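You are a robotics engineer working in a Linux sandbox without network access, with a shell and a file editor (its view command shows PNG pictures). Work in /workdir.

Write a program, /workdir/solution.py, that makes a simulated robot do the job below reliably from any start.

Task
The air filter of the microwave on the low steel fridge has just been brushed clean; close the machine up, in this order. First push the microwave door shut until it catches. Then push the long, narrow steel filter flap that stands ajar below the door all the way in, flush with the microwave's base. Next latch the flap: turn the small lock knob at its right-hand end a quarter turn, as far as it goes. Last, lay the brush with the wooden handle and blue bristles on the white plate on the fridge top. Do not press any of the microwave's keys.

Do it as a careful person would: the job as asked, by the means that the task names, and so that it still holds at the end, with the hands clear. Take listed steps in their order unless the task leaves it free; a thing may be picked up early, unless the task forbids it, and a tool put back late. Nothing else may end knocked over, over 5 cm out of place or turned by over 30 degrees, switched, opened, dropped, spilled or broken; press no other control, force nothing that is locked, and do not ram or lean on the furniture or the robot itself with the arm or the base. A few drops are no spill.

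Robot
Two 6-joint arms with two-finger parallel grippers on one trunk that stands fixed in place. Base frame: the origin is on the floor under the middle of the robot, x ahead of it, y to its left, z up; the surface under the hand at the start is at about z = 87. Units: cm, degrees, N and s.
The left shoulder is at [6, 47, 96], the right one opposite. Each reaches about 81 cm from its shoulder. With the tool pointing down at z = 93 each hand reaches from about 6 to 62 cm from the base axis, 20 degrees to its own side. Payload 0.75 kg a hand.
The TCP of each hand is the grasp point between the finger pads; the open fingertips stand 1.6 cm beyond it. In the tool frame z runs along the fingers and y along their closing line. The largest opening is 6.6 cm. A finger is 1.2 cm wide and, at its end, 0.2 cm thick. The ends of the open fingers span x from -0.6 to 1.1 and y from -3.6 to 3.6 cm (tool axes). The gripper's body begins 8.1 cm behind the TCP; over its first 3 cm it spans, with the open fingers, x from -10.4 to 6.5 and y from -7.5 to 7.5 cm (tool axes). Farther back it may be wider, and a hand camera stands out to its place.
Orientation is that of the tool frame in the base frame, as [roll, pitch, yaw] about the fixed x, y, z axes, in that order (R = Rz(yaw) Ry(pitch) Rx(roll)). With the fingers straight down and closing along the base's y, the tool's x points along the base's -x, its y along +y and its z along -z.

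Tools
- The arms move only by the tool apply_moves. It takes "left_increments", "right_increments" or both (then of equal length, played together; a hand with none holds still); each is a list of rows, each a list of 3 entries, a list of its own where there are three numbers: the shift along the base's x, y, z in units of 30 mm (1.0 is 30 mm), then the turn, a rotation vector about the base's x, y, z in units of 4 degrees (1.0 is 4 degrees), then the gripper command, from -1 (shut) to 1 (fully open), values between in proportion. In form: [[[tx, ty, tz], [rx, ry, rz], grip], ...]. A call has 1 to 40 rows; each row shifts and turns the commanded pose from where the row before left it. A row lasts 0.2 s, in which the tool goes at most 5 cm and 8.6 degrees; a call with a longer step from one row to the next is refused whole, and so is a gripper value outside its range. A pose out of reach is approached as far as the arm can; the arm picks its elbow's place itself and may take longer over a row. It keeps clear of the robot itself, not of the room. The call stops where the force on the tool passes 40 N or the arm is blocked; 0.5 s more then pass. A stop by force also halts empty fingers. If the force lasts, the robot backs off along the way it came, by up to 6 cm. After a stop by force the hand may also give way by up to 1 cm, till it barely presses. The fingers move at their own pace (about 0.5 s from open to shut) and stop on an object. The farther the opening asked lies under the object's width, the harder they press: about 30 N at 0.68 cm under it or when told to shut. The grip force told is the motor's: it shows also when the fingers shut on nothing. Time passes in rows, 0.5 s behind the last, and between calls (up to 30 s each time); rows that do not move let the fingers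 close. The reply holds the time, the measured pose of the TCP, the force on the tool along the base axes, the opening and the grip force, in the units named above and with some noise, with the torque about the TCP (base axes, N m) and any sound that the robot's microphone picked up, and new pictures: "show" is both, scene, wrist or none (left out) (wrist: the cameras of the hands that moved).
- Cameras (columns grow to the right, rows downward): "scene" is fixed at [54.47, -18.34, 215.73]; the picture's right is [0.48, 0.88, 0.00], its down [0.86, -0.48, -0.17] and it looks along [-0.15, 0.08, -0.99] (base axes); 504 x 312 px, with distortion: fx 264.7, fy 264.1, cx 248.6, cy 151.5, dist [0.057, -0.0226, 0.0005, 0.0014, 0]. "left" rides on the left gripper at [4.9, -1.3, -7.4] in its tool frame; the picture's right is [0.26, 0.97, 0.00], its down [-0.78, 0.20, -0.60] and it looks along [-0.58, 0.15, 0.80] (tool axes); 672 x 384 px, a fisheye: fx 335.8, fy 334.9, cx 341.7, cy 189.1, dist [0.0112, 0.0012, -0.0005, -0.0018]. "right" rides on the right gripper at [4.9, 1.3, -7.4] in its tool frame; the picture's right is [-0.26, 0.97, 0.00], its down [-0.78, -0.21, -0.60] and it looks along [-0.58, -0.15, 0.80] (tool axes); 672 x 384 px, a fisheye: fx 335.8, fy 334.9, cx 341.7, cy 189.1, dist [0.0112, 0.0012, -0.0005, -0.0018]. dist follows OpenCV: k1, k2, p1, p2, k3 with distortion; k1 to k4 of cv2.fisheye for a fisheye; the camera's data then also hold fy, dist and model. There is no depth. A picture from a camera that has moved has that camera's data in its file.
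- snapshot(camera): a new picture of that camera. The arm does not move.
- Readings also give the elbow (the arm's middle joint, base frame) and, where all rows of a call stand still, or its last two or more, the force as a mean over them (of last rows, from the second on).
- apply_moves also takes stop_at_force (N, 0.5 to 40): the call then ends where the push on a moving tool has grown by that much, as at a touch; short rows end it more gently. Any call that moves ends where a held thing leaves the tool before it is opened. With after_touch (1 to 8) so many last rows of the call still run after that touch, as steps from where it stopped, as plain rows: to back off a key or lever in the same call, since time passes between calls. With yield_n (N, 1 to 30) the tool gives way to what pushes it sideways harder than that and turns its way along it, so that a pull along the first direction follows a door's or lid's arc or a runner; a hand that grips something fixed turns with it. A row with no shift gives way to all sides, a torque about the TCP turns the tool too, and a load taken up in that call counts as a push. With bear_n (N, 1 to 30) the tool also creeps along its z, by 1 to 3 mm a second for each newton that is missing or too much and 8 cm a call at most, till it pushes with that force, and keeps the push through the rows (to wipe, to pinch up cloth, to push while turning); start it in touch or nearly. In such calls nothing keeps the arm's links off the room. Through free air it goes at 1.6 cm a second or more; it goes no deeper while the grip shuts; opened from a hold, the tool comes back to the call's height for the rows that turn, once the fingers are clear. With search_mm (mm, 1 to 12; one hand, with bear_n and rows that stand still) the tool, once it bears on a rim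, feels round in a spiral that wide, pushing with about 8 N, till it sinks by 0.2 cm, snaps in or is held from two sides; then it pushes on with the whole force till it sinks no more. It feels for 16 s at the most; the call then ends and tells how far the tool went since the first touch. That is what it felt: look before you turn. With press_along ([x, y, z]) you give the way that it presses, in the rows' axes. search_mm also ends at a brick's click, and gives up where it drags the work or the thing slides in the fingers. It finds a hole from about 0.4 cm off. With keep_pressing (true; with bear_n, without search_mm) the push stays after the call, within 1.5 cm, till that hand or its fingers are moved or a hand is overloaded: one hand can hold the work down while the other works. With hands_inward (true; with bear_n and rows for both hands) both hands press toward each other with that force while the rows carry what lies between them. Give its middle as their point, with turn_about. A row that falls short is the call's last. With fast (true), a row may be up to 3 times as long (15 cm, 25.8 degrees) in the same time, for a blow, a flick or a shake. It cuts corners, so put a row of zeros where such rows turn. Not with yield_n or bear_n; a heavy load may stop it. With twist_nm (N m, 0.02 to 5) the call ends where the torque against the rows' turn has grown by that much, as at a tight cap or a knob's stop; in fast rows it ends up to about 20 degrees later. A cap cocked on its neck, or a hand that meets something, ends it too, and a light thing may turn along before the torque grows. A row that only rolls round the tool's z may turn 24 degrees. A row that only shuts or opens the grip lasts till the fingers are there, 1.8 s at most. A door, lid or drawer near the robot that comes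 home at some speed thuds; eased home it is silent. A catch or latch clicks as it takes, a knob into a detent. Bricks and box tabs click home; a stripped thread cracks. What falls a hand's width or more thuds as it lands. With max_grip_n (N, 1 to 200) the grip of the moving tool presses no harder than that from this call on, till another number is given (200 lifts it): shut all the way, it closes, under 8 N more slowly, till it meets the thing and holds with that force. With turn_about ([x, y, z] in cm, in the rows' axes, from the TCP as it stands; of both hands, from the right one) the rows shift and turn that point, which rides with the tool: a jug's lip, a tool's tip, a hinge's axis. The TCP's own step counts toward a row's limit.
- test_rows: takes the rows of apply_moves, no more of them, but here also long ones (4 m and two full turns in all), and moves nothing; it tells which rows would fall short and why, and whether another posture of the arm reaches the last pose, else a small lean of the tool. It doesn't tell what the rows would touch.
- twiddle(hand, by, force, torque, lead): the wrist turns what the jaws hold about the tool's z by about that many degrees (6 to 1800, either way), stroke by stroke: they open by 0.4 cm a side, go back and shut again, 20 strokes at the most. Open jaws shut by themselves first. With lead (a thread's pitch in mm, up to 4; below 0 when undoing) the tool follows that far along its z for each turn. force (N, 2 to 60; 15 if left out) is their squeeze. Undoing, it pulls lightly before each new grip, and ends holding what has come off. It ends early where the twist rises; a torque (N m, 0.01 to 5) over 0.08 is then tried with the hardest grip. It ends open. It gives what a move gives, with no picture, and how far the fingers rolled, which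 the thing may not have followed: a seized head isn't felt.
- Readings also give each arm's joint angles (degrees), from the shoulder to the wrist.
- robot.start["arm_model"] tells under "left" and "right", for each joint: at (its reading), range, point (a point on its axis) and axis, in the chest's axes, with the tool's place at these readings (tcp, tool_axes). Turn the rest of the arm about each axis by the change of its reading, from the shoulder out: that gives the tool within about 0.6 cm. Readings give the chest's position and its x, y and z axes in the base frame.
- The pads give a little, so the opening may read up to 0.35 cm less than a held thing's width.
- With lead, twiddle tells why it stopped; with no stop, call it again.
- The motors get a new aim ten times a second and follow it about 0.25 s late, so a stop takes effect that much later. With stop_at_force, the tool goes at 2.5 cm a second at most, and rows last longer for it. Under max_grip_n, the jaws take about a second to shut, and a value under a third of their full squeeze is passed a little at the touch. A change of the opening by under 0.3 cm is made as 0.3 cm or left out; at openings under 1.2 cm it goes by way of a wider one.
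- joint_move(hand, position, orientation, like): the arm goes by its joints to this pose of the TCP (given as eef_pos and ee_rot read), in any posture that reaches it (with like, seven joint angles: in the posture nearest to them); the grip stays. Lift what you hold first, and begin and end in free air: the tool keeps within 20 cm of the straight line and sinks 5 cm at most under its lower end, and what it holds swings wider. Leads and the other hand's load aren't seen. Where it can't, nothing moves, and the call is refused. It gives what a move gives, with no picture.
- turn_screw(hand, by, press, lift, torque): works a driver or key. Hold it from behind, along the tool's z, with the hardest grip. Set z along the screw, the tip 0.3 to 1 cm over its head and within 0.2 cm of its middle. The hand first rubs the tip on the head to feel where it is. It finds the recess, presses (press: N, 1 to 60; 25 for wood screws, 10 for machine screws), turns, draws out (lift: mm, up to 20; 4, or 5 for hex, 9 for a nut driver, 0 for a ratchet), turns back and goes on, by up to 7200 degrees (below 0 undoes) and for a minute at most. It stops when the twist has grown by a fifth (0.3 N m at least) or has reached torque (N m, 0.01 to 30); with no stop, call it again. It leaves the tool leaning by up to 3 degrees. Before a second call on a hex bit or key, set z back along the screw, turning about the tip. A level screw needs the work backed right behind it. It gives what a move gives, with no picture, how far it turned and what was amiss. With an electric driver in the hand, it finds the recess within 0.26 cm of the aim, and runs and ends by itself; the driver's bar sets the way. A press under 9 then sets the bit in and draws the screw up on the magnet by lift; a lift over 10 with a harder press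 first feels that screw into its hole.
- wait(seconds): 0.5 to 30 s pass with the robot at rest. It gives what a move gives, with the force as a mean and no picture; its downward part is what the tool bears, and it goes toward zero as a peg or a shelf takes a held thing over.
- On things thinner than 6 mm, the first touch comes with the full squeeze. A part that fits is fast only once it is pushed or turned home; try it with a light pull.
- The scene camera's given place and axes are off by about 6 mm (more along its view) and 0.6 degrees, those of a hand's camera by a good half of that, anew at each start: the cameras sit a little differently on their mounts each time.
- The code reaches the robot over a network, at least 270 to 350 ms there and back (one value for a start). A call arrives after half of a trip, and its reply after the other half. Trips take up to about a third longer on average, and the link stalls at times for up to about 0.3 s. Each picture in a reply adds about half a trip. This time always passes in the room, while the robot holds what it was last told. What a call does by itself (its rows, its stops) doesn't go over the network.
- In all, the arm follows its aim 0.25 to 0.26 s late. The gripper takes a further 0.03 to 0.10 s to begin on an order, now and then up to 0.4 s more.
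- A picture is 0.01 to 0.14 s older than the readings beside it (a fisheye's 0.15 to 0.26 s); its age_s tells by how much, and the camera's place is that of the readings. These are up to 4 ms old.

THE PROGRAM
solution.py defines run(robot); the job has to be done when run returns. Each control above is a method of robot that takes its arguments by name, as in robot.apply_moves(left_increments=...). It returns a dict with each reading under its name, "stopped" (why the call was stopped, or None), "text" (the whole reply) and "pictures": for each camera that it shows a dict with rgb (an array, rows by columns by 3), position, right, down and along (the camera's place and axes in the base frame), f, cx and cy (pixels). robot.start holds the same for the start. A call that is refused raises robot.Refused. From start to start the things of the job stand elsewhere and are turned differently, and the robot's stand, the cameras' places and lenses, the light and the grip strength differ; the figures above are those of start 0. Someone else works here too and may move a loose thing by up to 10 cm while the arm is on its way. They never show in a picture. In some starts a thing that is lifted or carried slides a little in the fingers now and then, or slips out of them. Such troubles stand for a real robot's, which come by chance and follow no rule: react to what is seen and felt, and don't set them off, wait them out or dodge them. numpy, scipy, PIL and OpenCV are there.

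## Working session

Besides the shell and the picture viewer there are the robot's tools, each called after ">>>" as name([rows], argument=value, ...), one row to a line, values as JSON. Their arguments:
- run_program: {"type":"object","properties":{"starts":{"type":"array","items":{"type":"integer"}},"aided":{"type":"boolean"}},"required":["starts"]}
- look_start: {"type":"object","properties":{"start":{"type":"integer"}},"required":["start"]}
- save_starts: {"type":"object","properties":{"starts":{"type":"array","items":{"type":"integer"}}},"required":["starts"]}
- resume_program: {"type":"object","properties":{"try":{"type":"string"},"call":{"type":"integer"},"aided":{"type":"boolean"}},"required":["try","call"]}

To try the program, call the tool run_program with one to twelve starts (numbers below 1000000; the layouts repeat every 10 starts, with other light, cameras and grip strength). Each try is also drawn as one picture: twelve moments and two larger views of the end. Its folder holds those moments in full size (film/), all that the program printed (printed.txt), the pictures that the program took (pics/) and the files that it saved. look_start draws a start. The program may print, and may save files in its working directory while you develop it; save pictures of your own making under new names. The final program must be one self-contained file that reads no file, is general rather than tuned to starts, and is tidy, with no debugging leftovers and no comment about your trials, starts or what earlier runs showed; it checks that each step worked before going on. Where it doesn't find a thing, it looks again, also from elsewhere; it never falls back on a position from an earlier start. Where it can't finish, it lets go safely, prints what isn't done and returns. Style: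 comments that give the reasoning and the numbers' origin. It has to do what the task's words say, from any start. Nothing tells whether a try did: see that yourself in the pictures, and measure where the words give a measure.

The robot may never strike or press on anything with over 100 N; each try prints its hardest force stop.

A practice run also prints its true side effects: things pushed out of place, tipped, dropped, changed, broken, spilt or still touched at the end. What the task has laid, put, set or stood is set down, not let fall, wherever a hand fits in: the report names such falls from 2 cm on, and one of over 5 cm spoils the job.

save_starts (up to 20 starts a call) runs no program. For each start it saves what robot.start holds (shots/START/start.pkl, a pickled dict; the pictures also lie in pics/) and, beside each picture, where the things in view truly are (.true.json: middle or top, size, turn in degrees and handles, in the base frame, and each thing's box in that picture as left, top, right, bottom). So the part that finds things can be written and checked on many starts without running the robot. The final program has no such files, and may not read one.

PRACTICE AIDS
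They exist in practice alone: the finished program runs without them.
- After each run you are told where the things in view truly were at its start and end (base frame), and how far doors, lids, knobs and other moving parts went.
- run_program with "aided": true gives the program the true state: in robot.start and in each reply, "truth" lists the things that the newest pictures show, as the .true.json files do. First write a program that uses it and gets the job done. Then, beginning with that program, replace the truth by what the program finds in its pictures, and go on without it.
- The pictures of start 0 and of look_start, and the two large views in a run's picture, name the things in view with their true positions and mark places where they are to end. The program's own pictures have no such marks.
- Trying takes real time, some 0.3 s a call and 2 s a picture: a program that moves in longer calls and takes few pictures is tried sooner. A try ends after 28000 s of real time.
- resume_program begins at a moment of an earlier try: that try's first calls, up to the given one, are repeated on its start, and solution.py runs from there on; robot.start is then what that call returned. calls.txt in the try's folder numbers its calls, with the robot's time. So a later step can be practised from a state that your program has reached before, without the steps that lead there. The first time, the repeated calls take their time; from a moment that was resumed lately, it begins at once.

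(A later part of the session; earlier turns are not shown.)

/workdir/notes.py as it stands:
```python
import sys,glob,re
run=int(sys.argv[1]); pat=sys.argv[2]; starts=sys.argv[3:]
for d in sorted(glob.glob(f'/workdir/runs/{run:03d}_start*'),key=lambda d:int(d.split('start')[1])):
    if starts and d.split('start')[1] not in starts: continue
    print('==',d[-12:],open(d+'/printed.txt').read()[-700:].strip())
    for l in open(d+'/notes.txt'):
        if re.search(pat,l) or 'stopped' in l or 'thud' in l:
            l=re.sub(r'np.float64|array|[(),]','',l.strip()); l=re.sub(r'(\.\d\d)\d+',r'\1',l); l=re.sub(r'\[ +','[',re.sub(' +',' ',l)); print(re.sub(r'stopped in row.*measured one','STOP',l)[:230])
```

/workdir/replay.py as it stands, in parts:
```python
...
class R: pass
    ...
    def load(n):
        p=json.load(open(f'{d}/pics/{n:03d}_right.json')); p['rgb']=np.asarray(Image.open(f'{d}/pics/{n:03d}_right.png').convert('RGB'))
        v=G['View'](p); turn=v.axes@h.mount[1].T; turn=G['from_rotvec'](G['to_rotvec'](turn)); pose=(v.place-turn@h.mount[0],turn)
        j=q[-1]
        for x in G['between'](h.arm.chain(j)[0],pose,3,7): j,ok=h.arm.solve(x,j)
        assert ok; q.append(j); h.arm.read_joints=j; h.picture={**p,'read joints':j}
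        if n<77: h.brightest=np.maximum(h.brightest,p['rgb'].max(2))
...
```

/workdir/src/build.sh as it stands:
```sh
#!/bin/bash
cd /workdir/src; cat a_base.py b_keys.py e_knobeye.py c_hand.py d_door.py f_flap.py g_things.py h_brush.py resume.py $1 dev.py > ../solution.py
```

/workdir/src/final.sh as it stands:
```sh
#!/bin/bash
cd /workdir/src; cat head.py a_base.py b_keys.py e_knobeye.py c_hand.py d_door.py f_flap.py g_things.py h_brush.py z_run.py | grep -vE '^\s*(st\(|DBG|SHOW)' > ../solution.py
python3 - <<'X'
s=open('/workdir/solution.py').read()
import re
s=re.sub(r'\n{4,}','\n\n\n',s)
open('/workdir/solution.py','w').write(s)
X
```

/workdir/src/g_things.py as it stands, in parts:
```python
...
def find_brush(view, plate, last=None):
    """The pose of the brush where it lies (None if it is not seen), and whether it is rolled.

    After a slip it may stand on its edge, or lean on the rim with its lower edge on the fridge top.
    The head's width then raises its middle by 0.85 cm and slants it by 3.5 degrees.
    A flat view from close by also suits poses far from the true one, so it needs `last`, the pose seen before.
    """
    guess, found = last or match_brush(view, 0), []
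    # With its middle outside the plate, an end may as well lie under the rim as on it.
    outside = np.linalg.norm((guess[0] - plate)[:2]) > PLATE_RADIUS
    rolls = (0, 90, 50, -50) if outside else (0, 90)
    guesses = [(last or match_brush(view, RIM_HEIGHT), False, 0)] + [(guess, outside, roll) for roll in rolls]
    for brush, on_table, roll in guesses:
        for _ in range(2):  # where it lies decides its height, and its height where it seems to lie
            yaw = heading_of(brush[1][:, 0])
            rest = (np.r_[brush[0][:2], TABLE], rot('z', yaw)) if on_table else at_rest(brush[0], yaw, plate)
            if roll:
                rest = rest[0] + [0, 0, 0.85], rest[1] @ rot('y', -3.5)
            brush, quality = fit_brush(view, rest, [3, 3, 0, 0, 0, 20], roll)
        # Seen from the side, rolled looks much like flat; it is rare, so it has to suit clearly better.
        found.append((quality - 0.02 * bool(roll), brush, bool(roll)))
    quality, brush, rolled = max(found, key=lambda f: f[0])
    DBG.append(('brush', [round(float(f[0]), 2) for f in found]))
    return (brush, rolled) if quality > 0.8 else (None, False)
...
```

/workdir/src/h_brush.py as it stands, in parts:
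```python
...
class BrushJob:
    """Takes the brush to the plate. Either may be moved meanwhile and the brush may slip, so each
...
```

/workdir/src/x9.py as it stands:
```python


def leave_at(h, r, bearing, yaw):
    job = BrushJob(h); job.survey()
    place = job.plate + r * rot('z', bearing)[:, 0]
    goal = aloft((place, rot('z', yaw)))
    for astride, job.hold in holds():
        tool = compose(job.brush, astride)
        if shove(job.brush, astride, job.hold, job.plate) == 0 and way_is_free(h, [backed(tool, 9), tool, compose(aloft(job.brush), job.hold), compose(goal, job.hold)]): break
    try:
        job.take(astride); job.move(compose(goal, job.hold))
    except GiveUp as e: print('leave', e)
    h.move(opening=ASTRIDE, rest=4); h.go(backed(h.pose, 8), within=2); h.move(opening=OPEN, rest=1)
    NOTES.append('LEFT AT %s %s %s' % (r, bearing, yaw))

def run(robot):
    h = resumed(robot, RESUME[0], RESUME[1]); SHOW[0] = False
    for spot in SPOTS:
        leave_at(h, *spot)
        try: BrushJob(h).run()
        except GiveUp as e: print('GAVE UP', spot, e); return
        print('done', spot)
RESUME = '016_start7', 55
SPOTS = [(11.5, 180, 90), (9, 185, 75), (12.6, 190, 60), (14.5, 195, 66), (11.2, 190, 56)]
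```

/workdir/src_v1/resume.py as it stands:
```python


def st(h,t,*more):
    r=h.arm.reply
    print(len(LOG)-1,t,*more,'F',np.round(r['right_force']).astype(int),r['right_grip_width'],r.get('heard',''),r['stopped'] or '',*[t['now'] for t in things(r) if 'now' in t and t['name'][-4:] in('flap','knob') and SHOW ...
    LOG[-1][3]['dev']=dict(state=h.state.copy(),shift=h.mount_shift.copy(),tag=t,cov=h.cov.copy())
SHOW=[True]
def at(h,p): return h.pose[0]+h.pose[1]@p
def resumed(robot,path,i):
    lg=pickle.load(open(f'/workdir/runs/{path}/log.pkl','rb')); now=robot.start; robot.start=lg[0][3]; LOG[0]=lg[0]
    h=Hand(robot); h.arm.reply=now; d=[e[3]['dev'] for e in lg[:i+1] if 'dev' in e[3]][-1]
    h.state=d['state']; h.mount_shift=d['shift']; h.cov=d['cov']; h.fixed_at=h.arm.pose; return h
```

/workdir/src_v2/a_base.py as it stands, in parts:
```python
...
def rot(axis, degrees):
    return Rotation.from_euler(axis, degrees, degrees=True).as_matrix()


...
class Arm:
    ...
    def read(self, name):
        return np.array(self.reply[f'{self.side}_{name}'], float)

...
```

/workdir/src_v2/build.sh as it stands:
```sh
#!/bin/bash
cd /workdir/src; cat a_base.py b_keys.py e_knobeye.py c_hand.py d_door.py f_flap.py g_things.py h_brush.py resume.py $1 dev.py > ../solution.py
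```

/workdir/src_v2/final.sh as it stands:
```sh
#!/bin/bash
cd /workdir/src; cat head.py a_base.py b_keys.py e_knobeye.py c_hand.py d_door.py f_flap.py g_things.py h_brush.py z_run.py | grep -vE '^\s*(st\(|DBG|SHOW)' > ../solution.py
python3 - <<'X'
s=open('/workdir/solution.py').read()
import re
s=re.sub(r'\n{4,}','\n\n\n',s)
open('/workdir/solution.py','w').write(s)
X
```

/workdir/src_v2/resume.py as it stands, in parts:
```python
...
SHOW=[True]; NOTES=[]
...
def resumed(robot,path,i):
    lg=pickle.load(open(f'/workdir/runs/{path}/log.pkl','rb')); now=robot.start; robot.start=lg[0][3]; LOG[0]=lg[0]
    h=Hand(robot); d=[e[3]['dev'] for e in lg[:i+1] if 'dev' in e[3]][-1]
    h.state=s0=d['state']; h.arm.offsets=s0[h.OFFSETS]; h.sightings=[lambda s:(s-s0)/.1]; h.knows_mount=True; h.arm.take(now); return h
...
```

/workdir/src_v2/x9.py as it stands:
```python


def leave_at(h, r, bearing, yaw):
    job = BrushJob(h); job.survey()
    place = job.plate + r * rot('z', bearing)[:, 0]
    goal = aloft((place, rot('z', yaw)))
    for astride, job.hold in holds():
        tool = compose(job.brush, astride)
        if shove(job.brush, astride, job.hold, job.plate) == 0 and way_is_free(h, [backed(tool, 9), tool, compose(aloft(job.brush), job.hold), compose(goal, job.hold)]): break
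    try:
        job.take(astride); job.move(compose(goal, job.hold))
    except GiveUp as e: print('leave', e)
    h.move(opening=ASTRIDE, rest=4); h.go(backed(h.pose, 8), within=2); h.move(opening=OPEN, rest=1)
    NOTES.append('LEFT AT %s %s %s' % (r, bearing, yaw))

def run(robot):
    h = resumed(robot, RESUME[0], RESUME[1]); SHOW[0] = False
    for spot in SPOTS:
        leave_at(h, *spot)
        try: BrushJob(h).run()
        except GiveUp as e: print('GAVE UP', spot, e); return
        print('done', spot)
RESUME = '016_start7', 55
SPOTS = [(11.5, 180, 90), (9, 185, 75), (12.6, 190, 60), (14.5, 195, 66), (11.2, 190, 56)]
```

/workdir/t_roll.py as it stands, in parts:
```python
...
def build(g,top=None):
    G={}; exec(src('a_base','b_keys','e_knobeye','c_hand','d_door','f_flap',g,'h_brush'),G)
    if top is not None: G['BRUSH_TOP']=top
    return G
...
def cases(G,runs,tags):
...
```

```bash
cd /workdir && python3 - <<'X'
p='src/g_things.py'; s=open(p).read()
def rep(a,b):
    global s
    assert s.count(a)==1,a
    s=s.replace(a,b)
rep("""        # Seen from the side, rolled looks much like flat; it is rare, so it has to suit clearly better.
        found.append((quality - 0.02 * bool(roll), brush, bool(roll)))
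""","""        # From the side these poses look much alike, so a rolled one (which is rare) or one away from
        # the last has to suit clearly better.
        away = np.linalg.norm((brush[0] - last[0])[:2]) if last else 0
        found.append((quality - 0.02 * bool(roll) - 0.015 * max(away - 1, 0), brush, bool(roll)))
""")
open(p,'w').write(s)
X
cat > t_moved.py <<'X'
from t_roll import *
from multiprocessing import Pool
import cv2; cv2.setNumThreads(1)
G=build('g_things'); rot=G['rot']
def one(d):
    out=[]; k=0; rng=np.random.default_rng(len(d)+int(d.split('start')[1]))
    for d,i,tag,h,v,plate,c,t in cases(G,[d],('survey','near')):
        if tag=='survey': k=0; continue
        k+=1; tol=1+.25*(9,4,1.5)[min(k,3)-1]
        for n in range(3):
            r=rng.uniform(2,10); a=rng.uniform(0,360) if n else rng.choice([0,180])+rng.normal()*8
            last=(c-[0,0,.55]+r*rot('z',t['yaw']+a)[:,0], rot('z',t['yaw']+rng.normal()*10))
            G['DBG'].clear(); b,rl=G['find_brush'](v,plate,last); q=G['DBG'][-1][1]
            if b is None: res='none'
            elif np.linalg.norm(b[0]-last[0])>tol: res='jump'
            elif np.linalg.norm(b[0]+[0,0,.55]-c)<1.2 and not rl: res='followed'
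            else: res='WRONG'; print(d,i,k,round(r,1),round(a),(b[0]+[0,0,.55]-c)@rot('z',t['yaw']),rl,q,flush=True)
            out.append((k,res))
    return out
if __name__=='__main__':
    runs=[d for p in sys.argv[1].split(',') for d in sorted(glob.glob(f'runs/{p}*'))]
    with Pool(2) as p: res=sum(p.map(one,runs),[])
    from collections import Counter; print(sorted(Counter(res).items()))
X
time OMP_NUM_THREADS=1 python3 t_moved.py 014,016 | cut -c1-400
```

```text
/014_start3 54 1 5.2 5 [ 3.35  0.02 -0.05] False [0.88, 0.88, 0.15, 0.88, 0.87]
[((1, 'WRONG'), 1), ((1, 'followed'), 3), ((1, 'jump'), 11), ((1, 'none'), 27), ((2, 'jump'), 15), ((2, 'none'), 27), ((3, 'jump'), 12), ((3, 'none'), 30)]
real	5m2.686s
user	6m57.279s
sys	0m7.485s
```

```bash
cd /workdir && cat src/resume.py; python3 - <<'X'
import pickle
lg=pickle.load(open('runs/027_start7/log.pkl','rb'))
for i in range(211,220): print(i,lg[i][0],lg[i][1],lg[i][3].get('time_s'))
X
sed -n '268,275p' runs/027_start7/calls.txt
```

```text
def st(h,t,*more):
    r=h.arm.reply
    line=[len(LOG)-1,t,*more,'F',np.round(r['right_force']).astype(int),r['right_grip_width'],r.get('heard',''),r['stopped'] or '',*[t['now'] for t in things(r) if 'now' in t and t['name'][-4:] in('flap','knob') and SHOW[0]]]
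    NOTES.append(' '.join(map(str,line)))
    LOG[-1][3]['dev']=dict(state=h.state.copy(),tag=t)
SHOW=[True]; NOTES=[]
def at(h,p): return h.pose[0]+h.pose[1]@p
def tr(h,name):
    O=np.array(T(h.arm.robot.start,'air filter flap')['pivot'])-[2.6,51.3,-1.68] if T(h.arm.robot.start,'air filter flap') else 0
    t=T(h.arm.reply,name)
    return ((np.array(t['centre'])-O).round(1),t['yaw'],t['tilt']) if t else None
def resumed(robot,path,i):
    lg=pickle.load(open(f'/workdir/runs/{path}/log.pkl','rb')); now=robot.start; robot.start=lg[0][3]; LOG[0]=lg[0]
    h=Hand(robot); d=[e[3]['dev'] for e in lg[:i+1] if 'dev' in e[3]][-1]
    h.state=s0=d['state']; h.arm.offsets=s0[h.OFFSETS]; h.sightings=[lambda s:(s-s0)/.1]; h.knows_mount=True; h.arm.take(now); return h
def desc(hold):
    z=hold[1][:,2]; return (round(np.degrees(np.arcsin(-z[2]))),round(heading_of(z)),round((hold[0]+hold[1]@LOW_TIP)[0]))
211  take/touch_down/move/move apply_moves 529.0
212  take/move/move apply_moves 530.2
213  take/tip_over/move/move/move apply_moves 532.0
214  let_go/move/move apply_moves 533.3
215  let_go/go/move/move apply_moves 535.4
216  let_go/move/move apply_moves 536.6
217  survey/views/go/move/move apply_moves 540.1
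218  survey/views/look/move apply_moves 541.1
219  survey/scene_view snapshot None
268 532.0 s apply_moves
269 533.3 s apply_moves
270 535.4 s apply_moves
271 536.6 s apply_moves
272 540.1 s apply_moves
273 541.1 s apply_moves
274 544.9 s snapshot
275 548.9 s apply_moves
```

```bash
cd /workdir && cat > src/x10.py <<'X'


def run(robot):
    h = resumed(robot, '016_start7', 55); SHOW[0] = False
    try: BrushJob(h).run()
    except GiveUp as e: print('GAVE UP', e); return
    print('done')
X
src/build.sh x10.py
```

```text
(no output)
```

>>> resume_program(try="027_start7", call=272, aided=true)

```text
start 7: the program ran to its end; ended at 659 s after 57 calls; force stops 0; side effects: none; picture: runs/028_start7/film.png
truly, at the start (base frame, cm): microwave door middle [37.5, 20.7, 107.2], turned to 20.0 degrees (shut 0.0, open 105.0); air filter flap middle [39.8, 15.0, 88.6], turned to 15.0 degrees (shut 0.0, open 60.0); filter lock knob middle [32.8, -9.1, 88.7], turned to 90.0 degrees (shut 0.0, open 90.0); pastry brush middle [44.3, -30.7, 87.6], turned 74.0 degrees; side plate middle [63.4, -27.6, 88.0], turned 71.0 degrees; number two key middle [44.0, -9.7, 113.1], slid to -0.0 (shut 0.0, open 0.2); number four key middle [44.0, -9.7, 109.6], slid to -0.0 (shut 0.0, open 0.2); number six key middle [44.0, -9.7, 106.1], slid to -0.0 (shut 0.0, open 0.2); number eight key middle [44.0, -9.7, 102.5], slid to -0.0 (shut 0.0, open 0.2); number zero key middle [44.0, -9.7, 99.0], slid to -0.0 (shut 0.0, open 0.2); ten more seconds key middle [44.0, -8.6, 96.2], slid to -0.0 (shut 0.0, open 0.2); chicken wing flat middle [55.9, 16.8, 96.3], turned -66.0 degrees
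truly, at the end (base frame, cm): microwave door middle [44.9, 19.4, 107.2], turned to 0.0 degrees (shut 0.0, open 105.0); air filter flap middle [46.6, 14.2, 88.6], turned to 0.0 degrees (shut 0.0, open 60.0); filter lock knob middle [46.1, -11.0, 88.6], turned to -0.0 degrees (shut 0.0, open 90.0); pastry brush middle [64.3, -28.0, 89.4], turned 19.0 degrees; side plate middle [65.5, -27.5, 88.0], turned 75.0 degrees; number two key middle [44.0, -9.7, 113.1], slid to -0.0 (shut 0.0, open 0.2); number four key middle [44.0, -9.7, 109.6], slid to -0.0 (shut 0.0, open 0.2); number one key middle [44.0, -7.4, 113.1], slid to -0.0 (shut 0.0, open 0.2); number three key middle [44.0, -7.4, 109.6], slid to -0.0 (shut 0.0, open 0.2); number six key middle [44.0, -9.7, 106.1], slid to -0.0 (shut 0.0, open 0.2); defrost key middle [44.0, -5.2, 113.8], slid to -0.0 (shut 0.0, open 0.2); half power key middle [44.0, -5.2, 111.8], slid to -0.0 (shut 0.0, open 0.2); number five key middle [44.0, -7.4, 106.1], slid to -0.0 (shut 0.0, open 0.2); medium power key middle [44.0, -5.2, 109.7], slid to -0.0 (shut 0.0, open 0.2); number eight key middle [44.0, -9.7, 102.5], slid to -0.0 (shut 0.0, open 0.2); full power key middle [44.0, -5.2, 107.7], slid to -0.0 (shut 0.0, open 0.2)
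truly, parts that move: microwave door turns from 0 (shut) to 105 (open) degrees: 20 at the start, 0 to 20 on the way, 0 at the end; air filter flap turns from 0 (shut) to 60 (open) degrees: 15 at the start, 0 to 15 on the way, 0 at the end; filter lock knob turns from 0 (shut) to 90 (open) degrees: 90 at the start, -0 to 90 on the way, -0 at the end; number two key slides from 0 (shut) to 2 (open) mm: -0 at the start, -0 to -0 on the way, -0 at the end; number four key slides from 0 (shut) to 2 (open) mm: -0 at the start, -0 to -0 on the way, -0 at the end; number six key slides from 0 (shut) to 2 (open) mm: -0 at the start, -0 to -0 on the way, -0 at the end; number eight key slides from 0 (shut) to 2 (open) mm: -0 at the start, -0 to -0 on the way, -0 at the end; number zero key slides from 0 (shut) to 2 (open) mm: -0 at the start, -0 to -0 on the way, -0 at the end
Once more: stopped in row 6 (right hand): the held thing left the tool.
done
```

```bash
cd /workdir && python3 notes.py 28 '.' | cut -c1-200 | head -34
```

```text
== s/028_start7 Once more: stopped in row 6 (right hand): the held thing left the tool.
done
2 survey [4.45 -19.02 -1.68] [21.65 -16.61 -1.68] ['plate' 0.84 'brush' [0.97 0.97 0.95 0.75 0.92]] [4.4 -18.8 -1.1] 65.0 0 [21.5 -16.6 -0.7] 75.0 0 F [-6 -10 -10] 6.59
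3 hold 60 0 0 F [-6 -10 -10] 6.59
5 near [4.75 -18.93 -1.68] 65 'brush' [0.98 0.98 0.75 0.86 0.86] [4.4 -18.8 -1.1] 65.0 0 F [-9 0 1] 4.99
7 near [4.73 -18.9 -1.68] 65 'brush' [0.97 0.97 0.78 0.85 0.81] [4.4 -18.8 -1.1] 65.0 0 F [-1 -1 5] 4.99
9 near [4.72 -18.9 -1.68] 65 'brush' [0.97 0.97 0.73 0.81 0.78] [4.4 -18.8 -1.1] 65.0 0 F [-11 -3 2] 4.99
10 h 0.6 [0.03 -0.05 0.1 ] F [-10 -4 3] 4.99
11 h 0.3 [0.13 0.01 0.14] F [-11 -4 2] 4.99
12 h 0.0 [-0.01 -0.02 0.04] F [3 0 7] 4.99
13 h -0.3 [0.01 -0.04 0.32] F [2 0 11] 5.02
15 shut 25.3 F [8 0 1] 1.86
21 survey [4.4 -19.22 -1.68] [21.76 -16.66 -1.68] ['plate' 0.84 'brush' [0.97 0.97 0.95 0.75 0.93]] [4.4 -19. -1.1] 65.0 0 [21.5 -16.6 -0.7] 75.0 0 F [-5 -9 -10] 6.59
22 hold 60 0 0 F [-5 -9 -10] 6.59
24 near [4.81 -19.11 -1.68] 65 'brush' [0.98 0.98 0.75 0.86 0.86] [4.4 -19. -1.1] 65.0 0 F [-12 0 -2] 4.99
26 near [4.65 -19.14 -1.68] 65 'brush' [0.97 0.97 0.78 0.84 0.81] [4.4 -19. -1.1] 65.0 0 F [1 -1 5] 4.99
28 near [4.68 -19.11 -1.68] 65 'brush' [0.97 0.97 0.73 0.82 0.78] [4.4 -19. -1.1] 65.0 0 F [-11 -4 1] 4.99
29 h 0.6 [0.19 -0.06 0.05] F [-13 -3 1] 4.99
30 h 0.3 [0.11 -0.03 -0.01] F [-2 1 2] 4.99
31 h 0.0 [0.07 -0.06 0.01] F [0 0 8] 5.02
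32 h -0.3 [0.12 -0.1 0.28] F [4 -3 15] 5.09
33 h -0.6 [0.13 -0.11 0.6 ] F [0 -4 19] 5.1
35 shut 25.0 F [4 0 -1] 1.89
37 held [4.91 -19.26 2.4 ] [4.99 -19.06 2.39] ['fit' 0 [0.2 0. -0. 0. 2.1 0.1] 0.96] [4.6 -19.1 2.9] 65.0 1 F [3 1 -8] 1.89
38 plate [21.83 -16.72 -1.68] ['plate' 0.69] [21.5 -16.6 -0.7] 75.0 0 F [3 1 -8] 1.89
40 held [12.99 -17.9 2.26] [13.09 -17.81 2.24] ['fit' 0 [0.1 0. -0. -0. 0.9 0. ] 0.96] [12.5 -18. 2.8] 42.0 2 F [-13 -4 1] 1.89
41 plate [21.84 -16.61 -1.68] ['plate' 0.45] [21.5 -16.6 -0.7] 75.0 0 F [-13 -4 1] 1.89
43 held [20.96 -17.01 2.25] [21.13 -16.93 2.23] ['fit' 0 [0.2 0. -0. -0. 0.8 0. ] 0.94] [20.3 -17.2 2.8] 19.0 2 F [-17 -7 0] 1.89
44 plate [21.84 -16.62 -1.68] ['plate' 0.37] [21.5 -16.6 -0.7] 75.0 0 F [-17 -7 0] 1.89
45 h 0.9 [0.01 -0.03 -0.15] F [15 6 -1] 1.89
46 h 0.6 [-0.1 -0.03 -0.14] F [1 1 5] 1.89
47 h 0.3 [-0.02 -0.09 0.04] F [-17 -6 1] 1.89
48 h 0.0 [-0.12 -0.01 -0.08] F [2 0 5] 1.89
49 h -0.3 [-0.03 0.04 0.02] F [-16 -6 1] 1.89
```

```bash
cd /workdir && sed -i 's/^SPOTS = .*/SPOTS = [(12.6, 190, 60), (12.6, 190, 72), (12.4, 185, 80), (12.2, 190, 66), (13, 195, 66), (10, 185, 80)]/' src/x9.py && src/build.sh x9.py
```

```text
(no output)
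```

>>> resume_program(try="016_start7", call=55, aided=true)

```text
start 7: the program ran to its end; ended at 859 s after 373 calls; force stops 0; side effects: pastry brush was let fall 2 cm into its place; picture: runs/029_start7/film.png
truly, at the start (base frame, cm): microwave door middle [37.5, 20.7, 107.2], turned to 20.0 degrees (shut 0.0, open 105.0); air filter flap middle [39.8, 15.0, 88.6], turned to 15.0 degrees (shut 0.0, open 60.0); filter lock knob middle [32.8, -9.1, 88.7], turned to 90.0 degrees (shut 0.0, open 90.0); pastry brush middle [44.3, -30.7, 87.6], turned 74.0 degrees; side plate middle [63.4, -27.6, 88.0], turned 71.0 degrees; number two key middle [44.0, -9.7, 113.1], slid to -0.0 (shut 0.0, open 0.2); number four key middle [44.0, -9.7, 109.6], slid to -0.0 (shut 0.0, open 0.2); number six key middle [44.0, -9.7, 106.1], slid to -0.0 (shut 0.0, open 0.2); number eight key middle [44.0, -9.7, 102.5], slid to -0.0 (shut 0.0, open 0.2); number zero key middle [44.0, -9.7, 99.0], slid to -0.0 (shut 0.0, open 0.2); ten more seconds key middle [44.0, -8.6, 96.2], slid to -0.0 (shut 0.0, open 0.2); chicken wing flat middle [55.9, 16.8, 96.3], turned -66.0 degrees
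truly, at the end (base frame, cm): microwave door middle [44.9, 19.4, 107.2], turned to 0.0 degrees (shut 0.0, open 105.0); air filter flap middle [46.6, 14.2, 88.6], turned to 0.0 degrees (shut 0.0, open 60.0); filter lock knob middle [46.1, -11.0, 88.6], turned to -0.0 degrees (shut 0.0, open 90.0); pastry brush middle [64.0, -28.1, 89.3], turned 20.0 degrees; side plate middle [65.3, -27.4, 88.0], turned 80.0 degrees; number two key middle [44.0, -9.7, 113.1], slid to -0.0 (shut 0.0, open 0.2); number four key middle [44.0, -9.7, 109.6], slid to -0.0 (shut 0.0, open 0.2); number one key middle [44.0, -7.4, 113.1], slid to -0.0 (shut 0.0, open 0.2); number three key middle [44.0, -7.4, 109.6], slid to -0.0 (shut 0.0, open 0.2); number six key middle [44.0, -9.7, 106.1], slid to -0.0 (shut 0.0, open 0.2); defrost key middle [44.0, -5.2, 113.8], slid to -0.0 (shut 0.0, open 0.2); half power key middle [44.0, -5.2, 111.8], slid to -0.0 (shut 0.0, open 0.2); number five key middle [44.0, -7.4, 106.1], slid to -0.0 (shut 0.0, open 0.2); medium power key middle [44.0, -5.2, 109.7], slid to -0.0 (shut 0.0, open 0.2); number eight key middle [44.0, -9.7, 102.5], slid to -0.0 (shut 0.0, open 0.2); full power key middle [44.0, -5.2, 107.7], slid to -0.0 (shut 0.0, open 0.2)
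truly, parts that move: microwave door turns from 0 (shut) to 105 (open) degrees: 20 at the start, 0 to 20 on the way, 0 at the end; air filter flap turns from 0 (shut) to 60 (open) degrees: 15 at the start, 0 to 15 on the way, 0 at the end; filter lock knob turns from 0 (shut) to 90 (open) degrees: 90 at the start, -0 to 90 on the way, -0 at the end; number two key slides from 0 (shut) to 2 (open) mm: -0 at the start, -0 to -0 on the way, -0 at the end; number four key slides from 0 (shut) to 2 (open) mm: -0 at the start, -0 to -0 on the way, -0 at the end; number six key slides from 0 (shut) to 2 (open) mm: -0 at the start, -0 to -0 on the way, -0 at the end; number eight key slides from 0 (shut) to 2 (open) mm: -0 at the start, -0 to -0 on the way, -0 at the end; number zero key slides from 0 (shut) to 2 (open) mm: -0 at the start, -0 to -0 on the way, -0 at the end
Once more: the brush did not lie flat.
done (12.6, 190, 60)
Once more: the brush is not where it was.
Once more: the brush did not lie flat.
done (12.6, 190, 72)
done (12.4, 185, 80)
leave stopped in row 7 (right hand): the held thing left the tool
Once more: stopped in row 5 (right hand): the held thing left the tool.
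done (12.2, 190, 66)
Once more: the brush has slipped.
done (13, 195, 66)
leave the fingers missed the handle
done (10, 185, 80)
```

```bash
cd /workdir && python3 notes.py 29 'LEFT|hold|survey|shut|held|STOP' | sed -E "s/\['plate[^]]*\]\]//; s/F \[[^]]*\]//; s/\['fit' 0 //" | cut -c1-170 | sed -n '14,200p' | grep -vE '^[0-9]+ held' | head -60
```

```text
2 survey [0.45 -19.97 -1.68] [19.6 -16.68 -1.68]  [0.4 -19.8 -1.1] 74.0 0 [19.5 -16.7 -0.7] 71.0 0  6.59
15 shut 25.0  1.84
LEFT AT 12.6 190 60
22 survey [6.49 -18.57 -0.49] [19.84 -16.81 -1.68]  [6.7 -18.4 -0.3] 64.0 47 [19.5 -16.7 -0.7] 71.0 0  6.56
23 hold 60 0 0  6.56
36 shut 25.7  0.78
44 survey [4.63 -17.75 -1.68] [19.87 -16.83 -1.68]  [4.6 -17.6 -1.1] 57.0 0 [19.5 -16.7 -0.7] 71.0 0  6.56
45 hold 60 0 0  6.56
57 shut 25.4  1.89
75 survey [18.17 -17.48 0.12] [19.62 -16.67 -1.68]  [18.3 -17.4 0.7] 20.0 2 [19.5 -16.7 -0.7] 71.0 0  6.58
78 survey [18.26 -17.51 0.12] [19.66 -16.75 -1.68]  [18.3 -17.4 0.7] 20.0 2 [19.5 -16.7 -0.7] 71.0 0  6.58
92 shut 25.1  1.78
LEFT AT 12.6 190 72
99 survey [9.95 -19.36 -1.68] [19.79 -16.79 -1.68]  [8.5 -18.9 0.3] 74.0 22 [19.5 -16.7 -0.7] 71.0 0  6.58
100 hold 60 0 3  6.58
111 survey [8.3 -18.84 -1.68] [19.94 -16.82 -1.68]  [7.2 -18.4 -0.2] 76.0 90 [19.5 -16.7 -0.7] 71.0 0  6.58
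112 hold 60 0 -3  6.58
125 shut 24.9  0.78
133 survey [4.02 -17.81 -1.68] [19.74 -16.81 -1.68]  [4. -17.6 -1.1] 64.0 0 [19.5 -16.7 -0.7] 71.0 0  6.59
134 hold 60 0 0  6.59
146 shut 25.2  1.86
167 survey [18.32 -17.42 0.13] [19.76 -16.68 -1.68]  [18.4 -17.3 0.7] 19.0 2 [19.6 -16.7 -0.7] 71.0 0  6.56
170 survey [18.24 -17.37 0.12] [19.79 -16.66 -1.68]  [18.4 -17.3 0.7] 19.0 2 [19.6 -16.7 -0.7] 71.0 0  6.56
184 shut 25.2  1.74
LEFT AT 12.4 185 80
191 survey [7.1 -17.18 -1.68] [19.88 -16.74 -1.68]  [7. -17. -1.1] 80.0 0 [19.6 -16.7 -0.7] 71.0 0  6.59
192 hold 60 0 -3  6.59
204 shut 25.0  1.57
225 survey [18.35 -17.37 0.12] [19.88 -16.73 -1.68]  [18.4 -17.3 0.7] 19.0 2 [19.7 -16.7 -0.7] 71.0 0  6.56
228 survey [18.34 -17.36 0.12] [19.91 -16.67 -1.68]  [18.4 -17.3 0.7] 19.0 2 [19.7 -16.7 -0.7] 71.0 0  6.56
242 shut 24.5  1.76
LEFT AT 12.2 190 66
249 survey [12.05 -18. 0.05] [19.75 -16.68 -1.68]  [12.2 -17.9 0.5] 39.0 7 [19.7 -16.6 -0.7] 71.0 0  6.59
250 hold 60 0 0  6.59
263 shut 25.3  1.94
269 survey [11.71 -18.15 0.11] [19.88 -16.49 -1.68]  [11.9 -18.1 0.6] 42.0 7 [19.9 -16.5 -0.7] 75.0 0  6.58
270 hold 60 0 0  6.58
283 shut 24.0  1.84
301 survey [20.23 -16.72 0.19] [21.47 -16.49 -1.68]  [20.3 -16.6 0.8] 16.0 1 [21.4 -16.5 -0.7] 80.0 0  6.59
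304 survey [20.14 -16.71 0.18] [21.41 -16.45 -1.68]  [20.3 -16.6 0.8] 16.0 1 [21.4 -16.5 -0.7] 80.0 0  6.59
319 shut 25.2  1.74
LEFT AT 13 195 66
326 survey [6.59 -18.46 -1.68] [21.71 -16.62 -1.68]  [6.5 -18.2 -1.2] 67.0 179 [21.4 -16.5 -0.7] 80.0 0  6.54
327 hold 60 0 0  6.54
339 shut 25.1  1.86
352 survey [20.02 -17.32 0.12] [21.49 -16.5 -1.68]  [20.1 -17.2 0.6] 20.0 179 [21.4 -16.5 -0.7] 80.0 0  6.59
355 survey [20.04 -17.37 0.12] [21.49 -16.53 -1.68]  [20.1 -17.2 0.6] 20.0 179 [21.4 -16.5 -0.7] 80.0 0  6.59
367 shut 19.0  0.0
LEFT AT 10 185 80
372 survey [20.06 -17.24 0.08] [21.51 -16.49 -1.68]  [20.1 -17.2 0.6] 20.0 179 [21.4 -16.5 -0.7] 80.0 0  6.58
```

```bash
cd /workdir && python3 notes.py 29 '^(27[0-9]|28[0-9]|33[5-9]|34[0-9]|35[0-9]|36[0-9]) ' | sed -E "s/\['plate[^]]*\]\]//; s/\['fit' 0 //" | cut -c1-175 | grep -E '^[0-9]' | grep -v ' plate '
```

```text
270 hold 60 0 0 F [-5 -9 -10] 6.58
272 near [12.11 -18.21 0.07] 43 'brush' [0.97 0.97 0.7] [11.9 -18.1 0.6] 42.0 7 F [-13 -2 -1] 4.98
274 near [12.18 -18.12 0.06] 42 'brush' [0.96 0.96 0.69] [11.9 -18.1 0.6] 42.0 7 F [-7 -2 2] 4.98
276 near [12.15 -18.13 0.06] 42 'brush' [0.96 0.96 0.73] [11.9 -18.1 0.6] 42.0 7 F [-13 -4 1] 4.98
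277 h 0.6 [0.02 -0.15 0.03] F [-12 -4 1] 4.98
278 h 0.3 [-0.06 -0.24 -0.09] F [3 -1 7] 4.98
279 h 0.0 [0.09 -0.11 0.21] F [-16 -6 2] 4.99
280 h -0.3 [-0.18 -0.11 -0. ] F [-11 -2 3] 4.98
281 h -0.6 [0.07 0.01 0.42] F [-17 -4 4] 5.02
283 shut 24.0 F [-1 0 6] 1.84
285 held [12.14 -18.4 2.04] [12.44 -18.12 2.04] [0.4 0. -0. 0. -2. -1.9] 0.95] [12. -18.2 2.6] 39.0 3 F [15 5 -3] 1.84
288 held [20.5 -16.63 2.74] [20.59 -16.55 2.74] [0.1 0. -0. 0. 0.5 -0.1] 0.93] [20.1 -16.7 3.4] 16.0 3 F [-16 -6 -1] 1.84
335 h 0.3 [-0.07 0.09 -0.01] F [-12 -2 1] 4.94
336 h 0.0 [-0.13 0.03 0.03] F [4 0 8] 4.96
337 h -0.3 [-0.09 0.03 0.33] F [-15 -3 6] 5.02
339 shut 25.1 F [8 2 0] 1.86
341 held [6.68 -18.34 2.17] [6.77 -18.09 2.14] [0.3 0. -0. -0. 1.9 0. ] 0.96] [6.4 -18.1 2.5] 67.0 180 F [2 0 -10] 1.86
344 held [12.77 -17.63 2.72] [12.94 -17.43 2.67] [0.3 0. -0. -0. 0.7 -0.1] 0.96] [12.4 -17.7 3.1] 47.0 177 F [-14 -4 0] 1.86
347 held [20.85 -16.95 2.26] [20.85 -16.95 2.26] [] [20.1 -17.2 0.6] 20.0 179 F [9 2 3] 0.0 STOP
352 survey [20.02 -17.32 0.12] [21.49 -16.5 -1.68]  [20.1 -17.2 0.6] 20.0 179 [21.4 -16.5 -0.7] 80.0 0 F [2 1 -6] 6.59
355 survey [20.04 -17.37 0.12] [21.49 -16.53 -1.68]  [20.1 -17.2 0.6] 20.0 179 [21.4 -16.5 -0.7] 80.0 0 F [7 11 10] 6.59
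358 near [20.17 -17.25 0.2 ] 20 'brush' [0.96 0.96 0.7] [20.1 -17.2 0.6] 20.0 179 F [-14 -4 -1] 4.99
360 near [20.16 -17.18 0.15] 19 'brush' [0.95 0.95 0.7] [20.1 -17.2 0.6] 20.0 179 F [-14 -5 0] 4.99
362 near [20.17 -17.17 0.15] 19 'brush' [0.94 0.94 0.75] [20.1 -17.2 0.6] 20.0 179 F [-14 -6 0] 4.99
363 h 0.6 [0.09 0.03 -0.01] F [-18 -6 -1] 4.99
364 h 0.3 [0.2 0. 0.26] F [14 4 1] 4.99
365 h 0.0 [0.25 0.01 0.5 ] F [12 6 1] 4.99
367 shut 19.0 F [-3 -2 -4] 0.0
```

```bash
cd /workdir && src/final.sh && md5sum solution.py && wc -l solution.py && awk 'length>120{print "long", FNR}' solution.py; grep -nE 'DBG|SHOW|truth|NOTES|pickle|open\(' solution.py; python3 -c "import ast;ast.parse(open('solution.py').read())"; diff final_v2.py solution.py
```

```text
0a892bdd70bdb87ff70ede1fde79dd3e  solution.py
1128 solution.py
786c786,787
<     quality = np.corrcoef(seen(x), drawing[known])[0, 1]
---
>     a, b = (values - values.mean() for values in (seen(x), drawing[known]))
>     quality = a @ b / (np.linalg.norm(a) * np.linalg.norm(b) + 1e-3)  # their correlation; 0 for a blank patch
810c811
< def find_brush(view, plate):
---
> def find_brush(view, plate, last=None):
814a816
>     A flat view from close by also suits poses far from the true one, so it needs `last`, the pose seen before.
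816c818
<     low, high, found = match_brush(view, 0), match_brush(view, RIM_HEIGHT), []
---
>     guess, found = last or match_brush(view, 0), []
818c820
<     outside = np.linalg.norm((low[0] - plate)[:2]) > PLATE_RADIUS
---
>     outside = np.linalg.norm((guess[0] - plate)[:2]) > PLATE_RADIUS
820c822,823
<     for brush, on_table, roll in [(high, False, 0)] + [(low, outside, roll) for roll in rolls]:
---
>     guesses = [(last or match_brush(view, RIM_HEIGHT), False, 0)] + [(guess, outside, roll) for roll in rolls]
>     for brush, on_table, roll in guesses:
827,828c830,833
<         # Seen from the side, rolled looks much like flat; it is rare, so it has to suit clearly better.
<         found.append((quality - 0.02 * bool(roll), brush, bool(roll)))
---
>         # From the side these poses look much alike, so a rolled one (which is rare) or one away from
>         # the last has to suit clearly better.
>         away = np.linalg.norm((brush[0] - last[0])[:2]) if last else 0
>         found.append((quality - 0.02 * bool(roll) - 0.015 * max(away - 1, 0), brush, bool(roll)))
1023c1028
<             brush, self.rolled = find_brush(hand.view(), self.plate)
---
>             brush, self.rolled = find_brush(hand.view(), self.plate, self.brush)
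```

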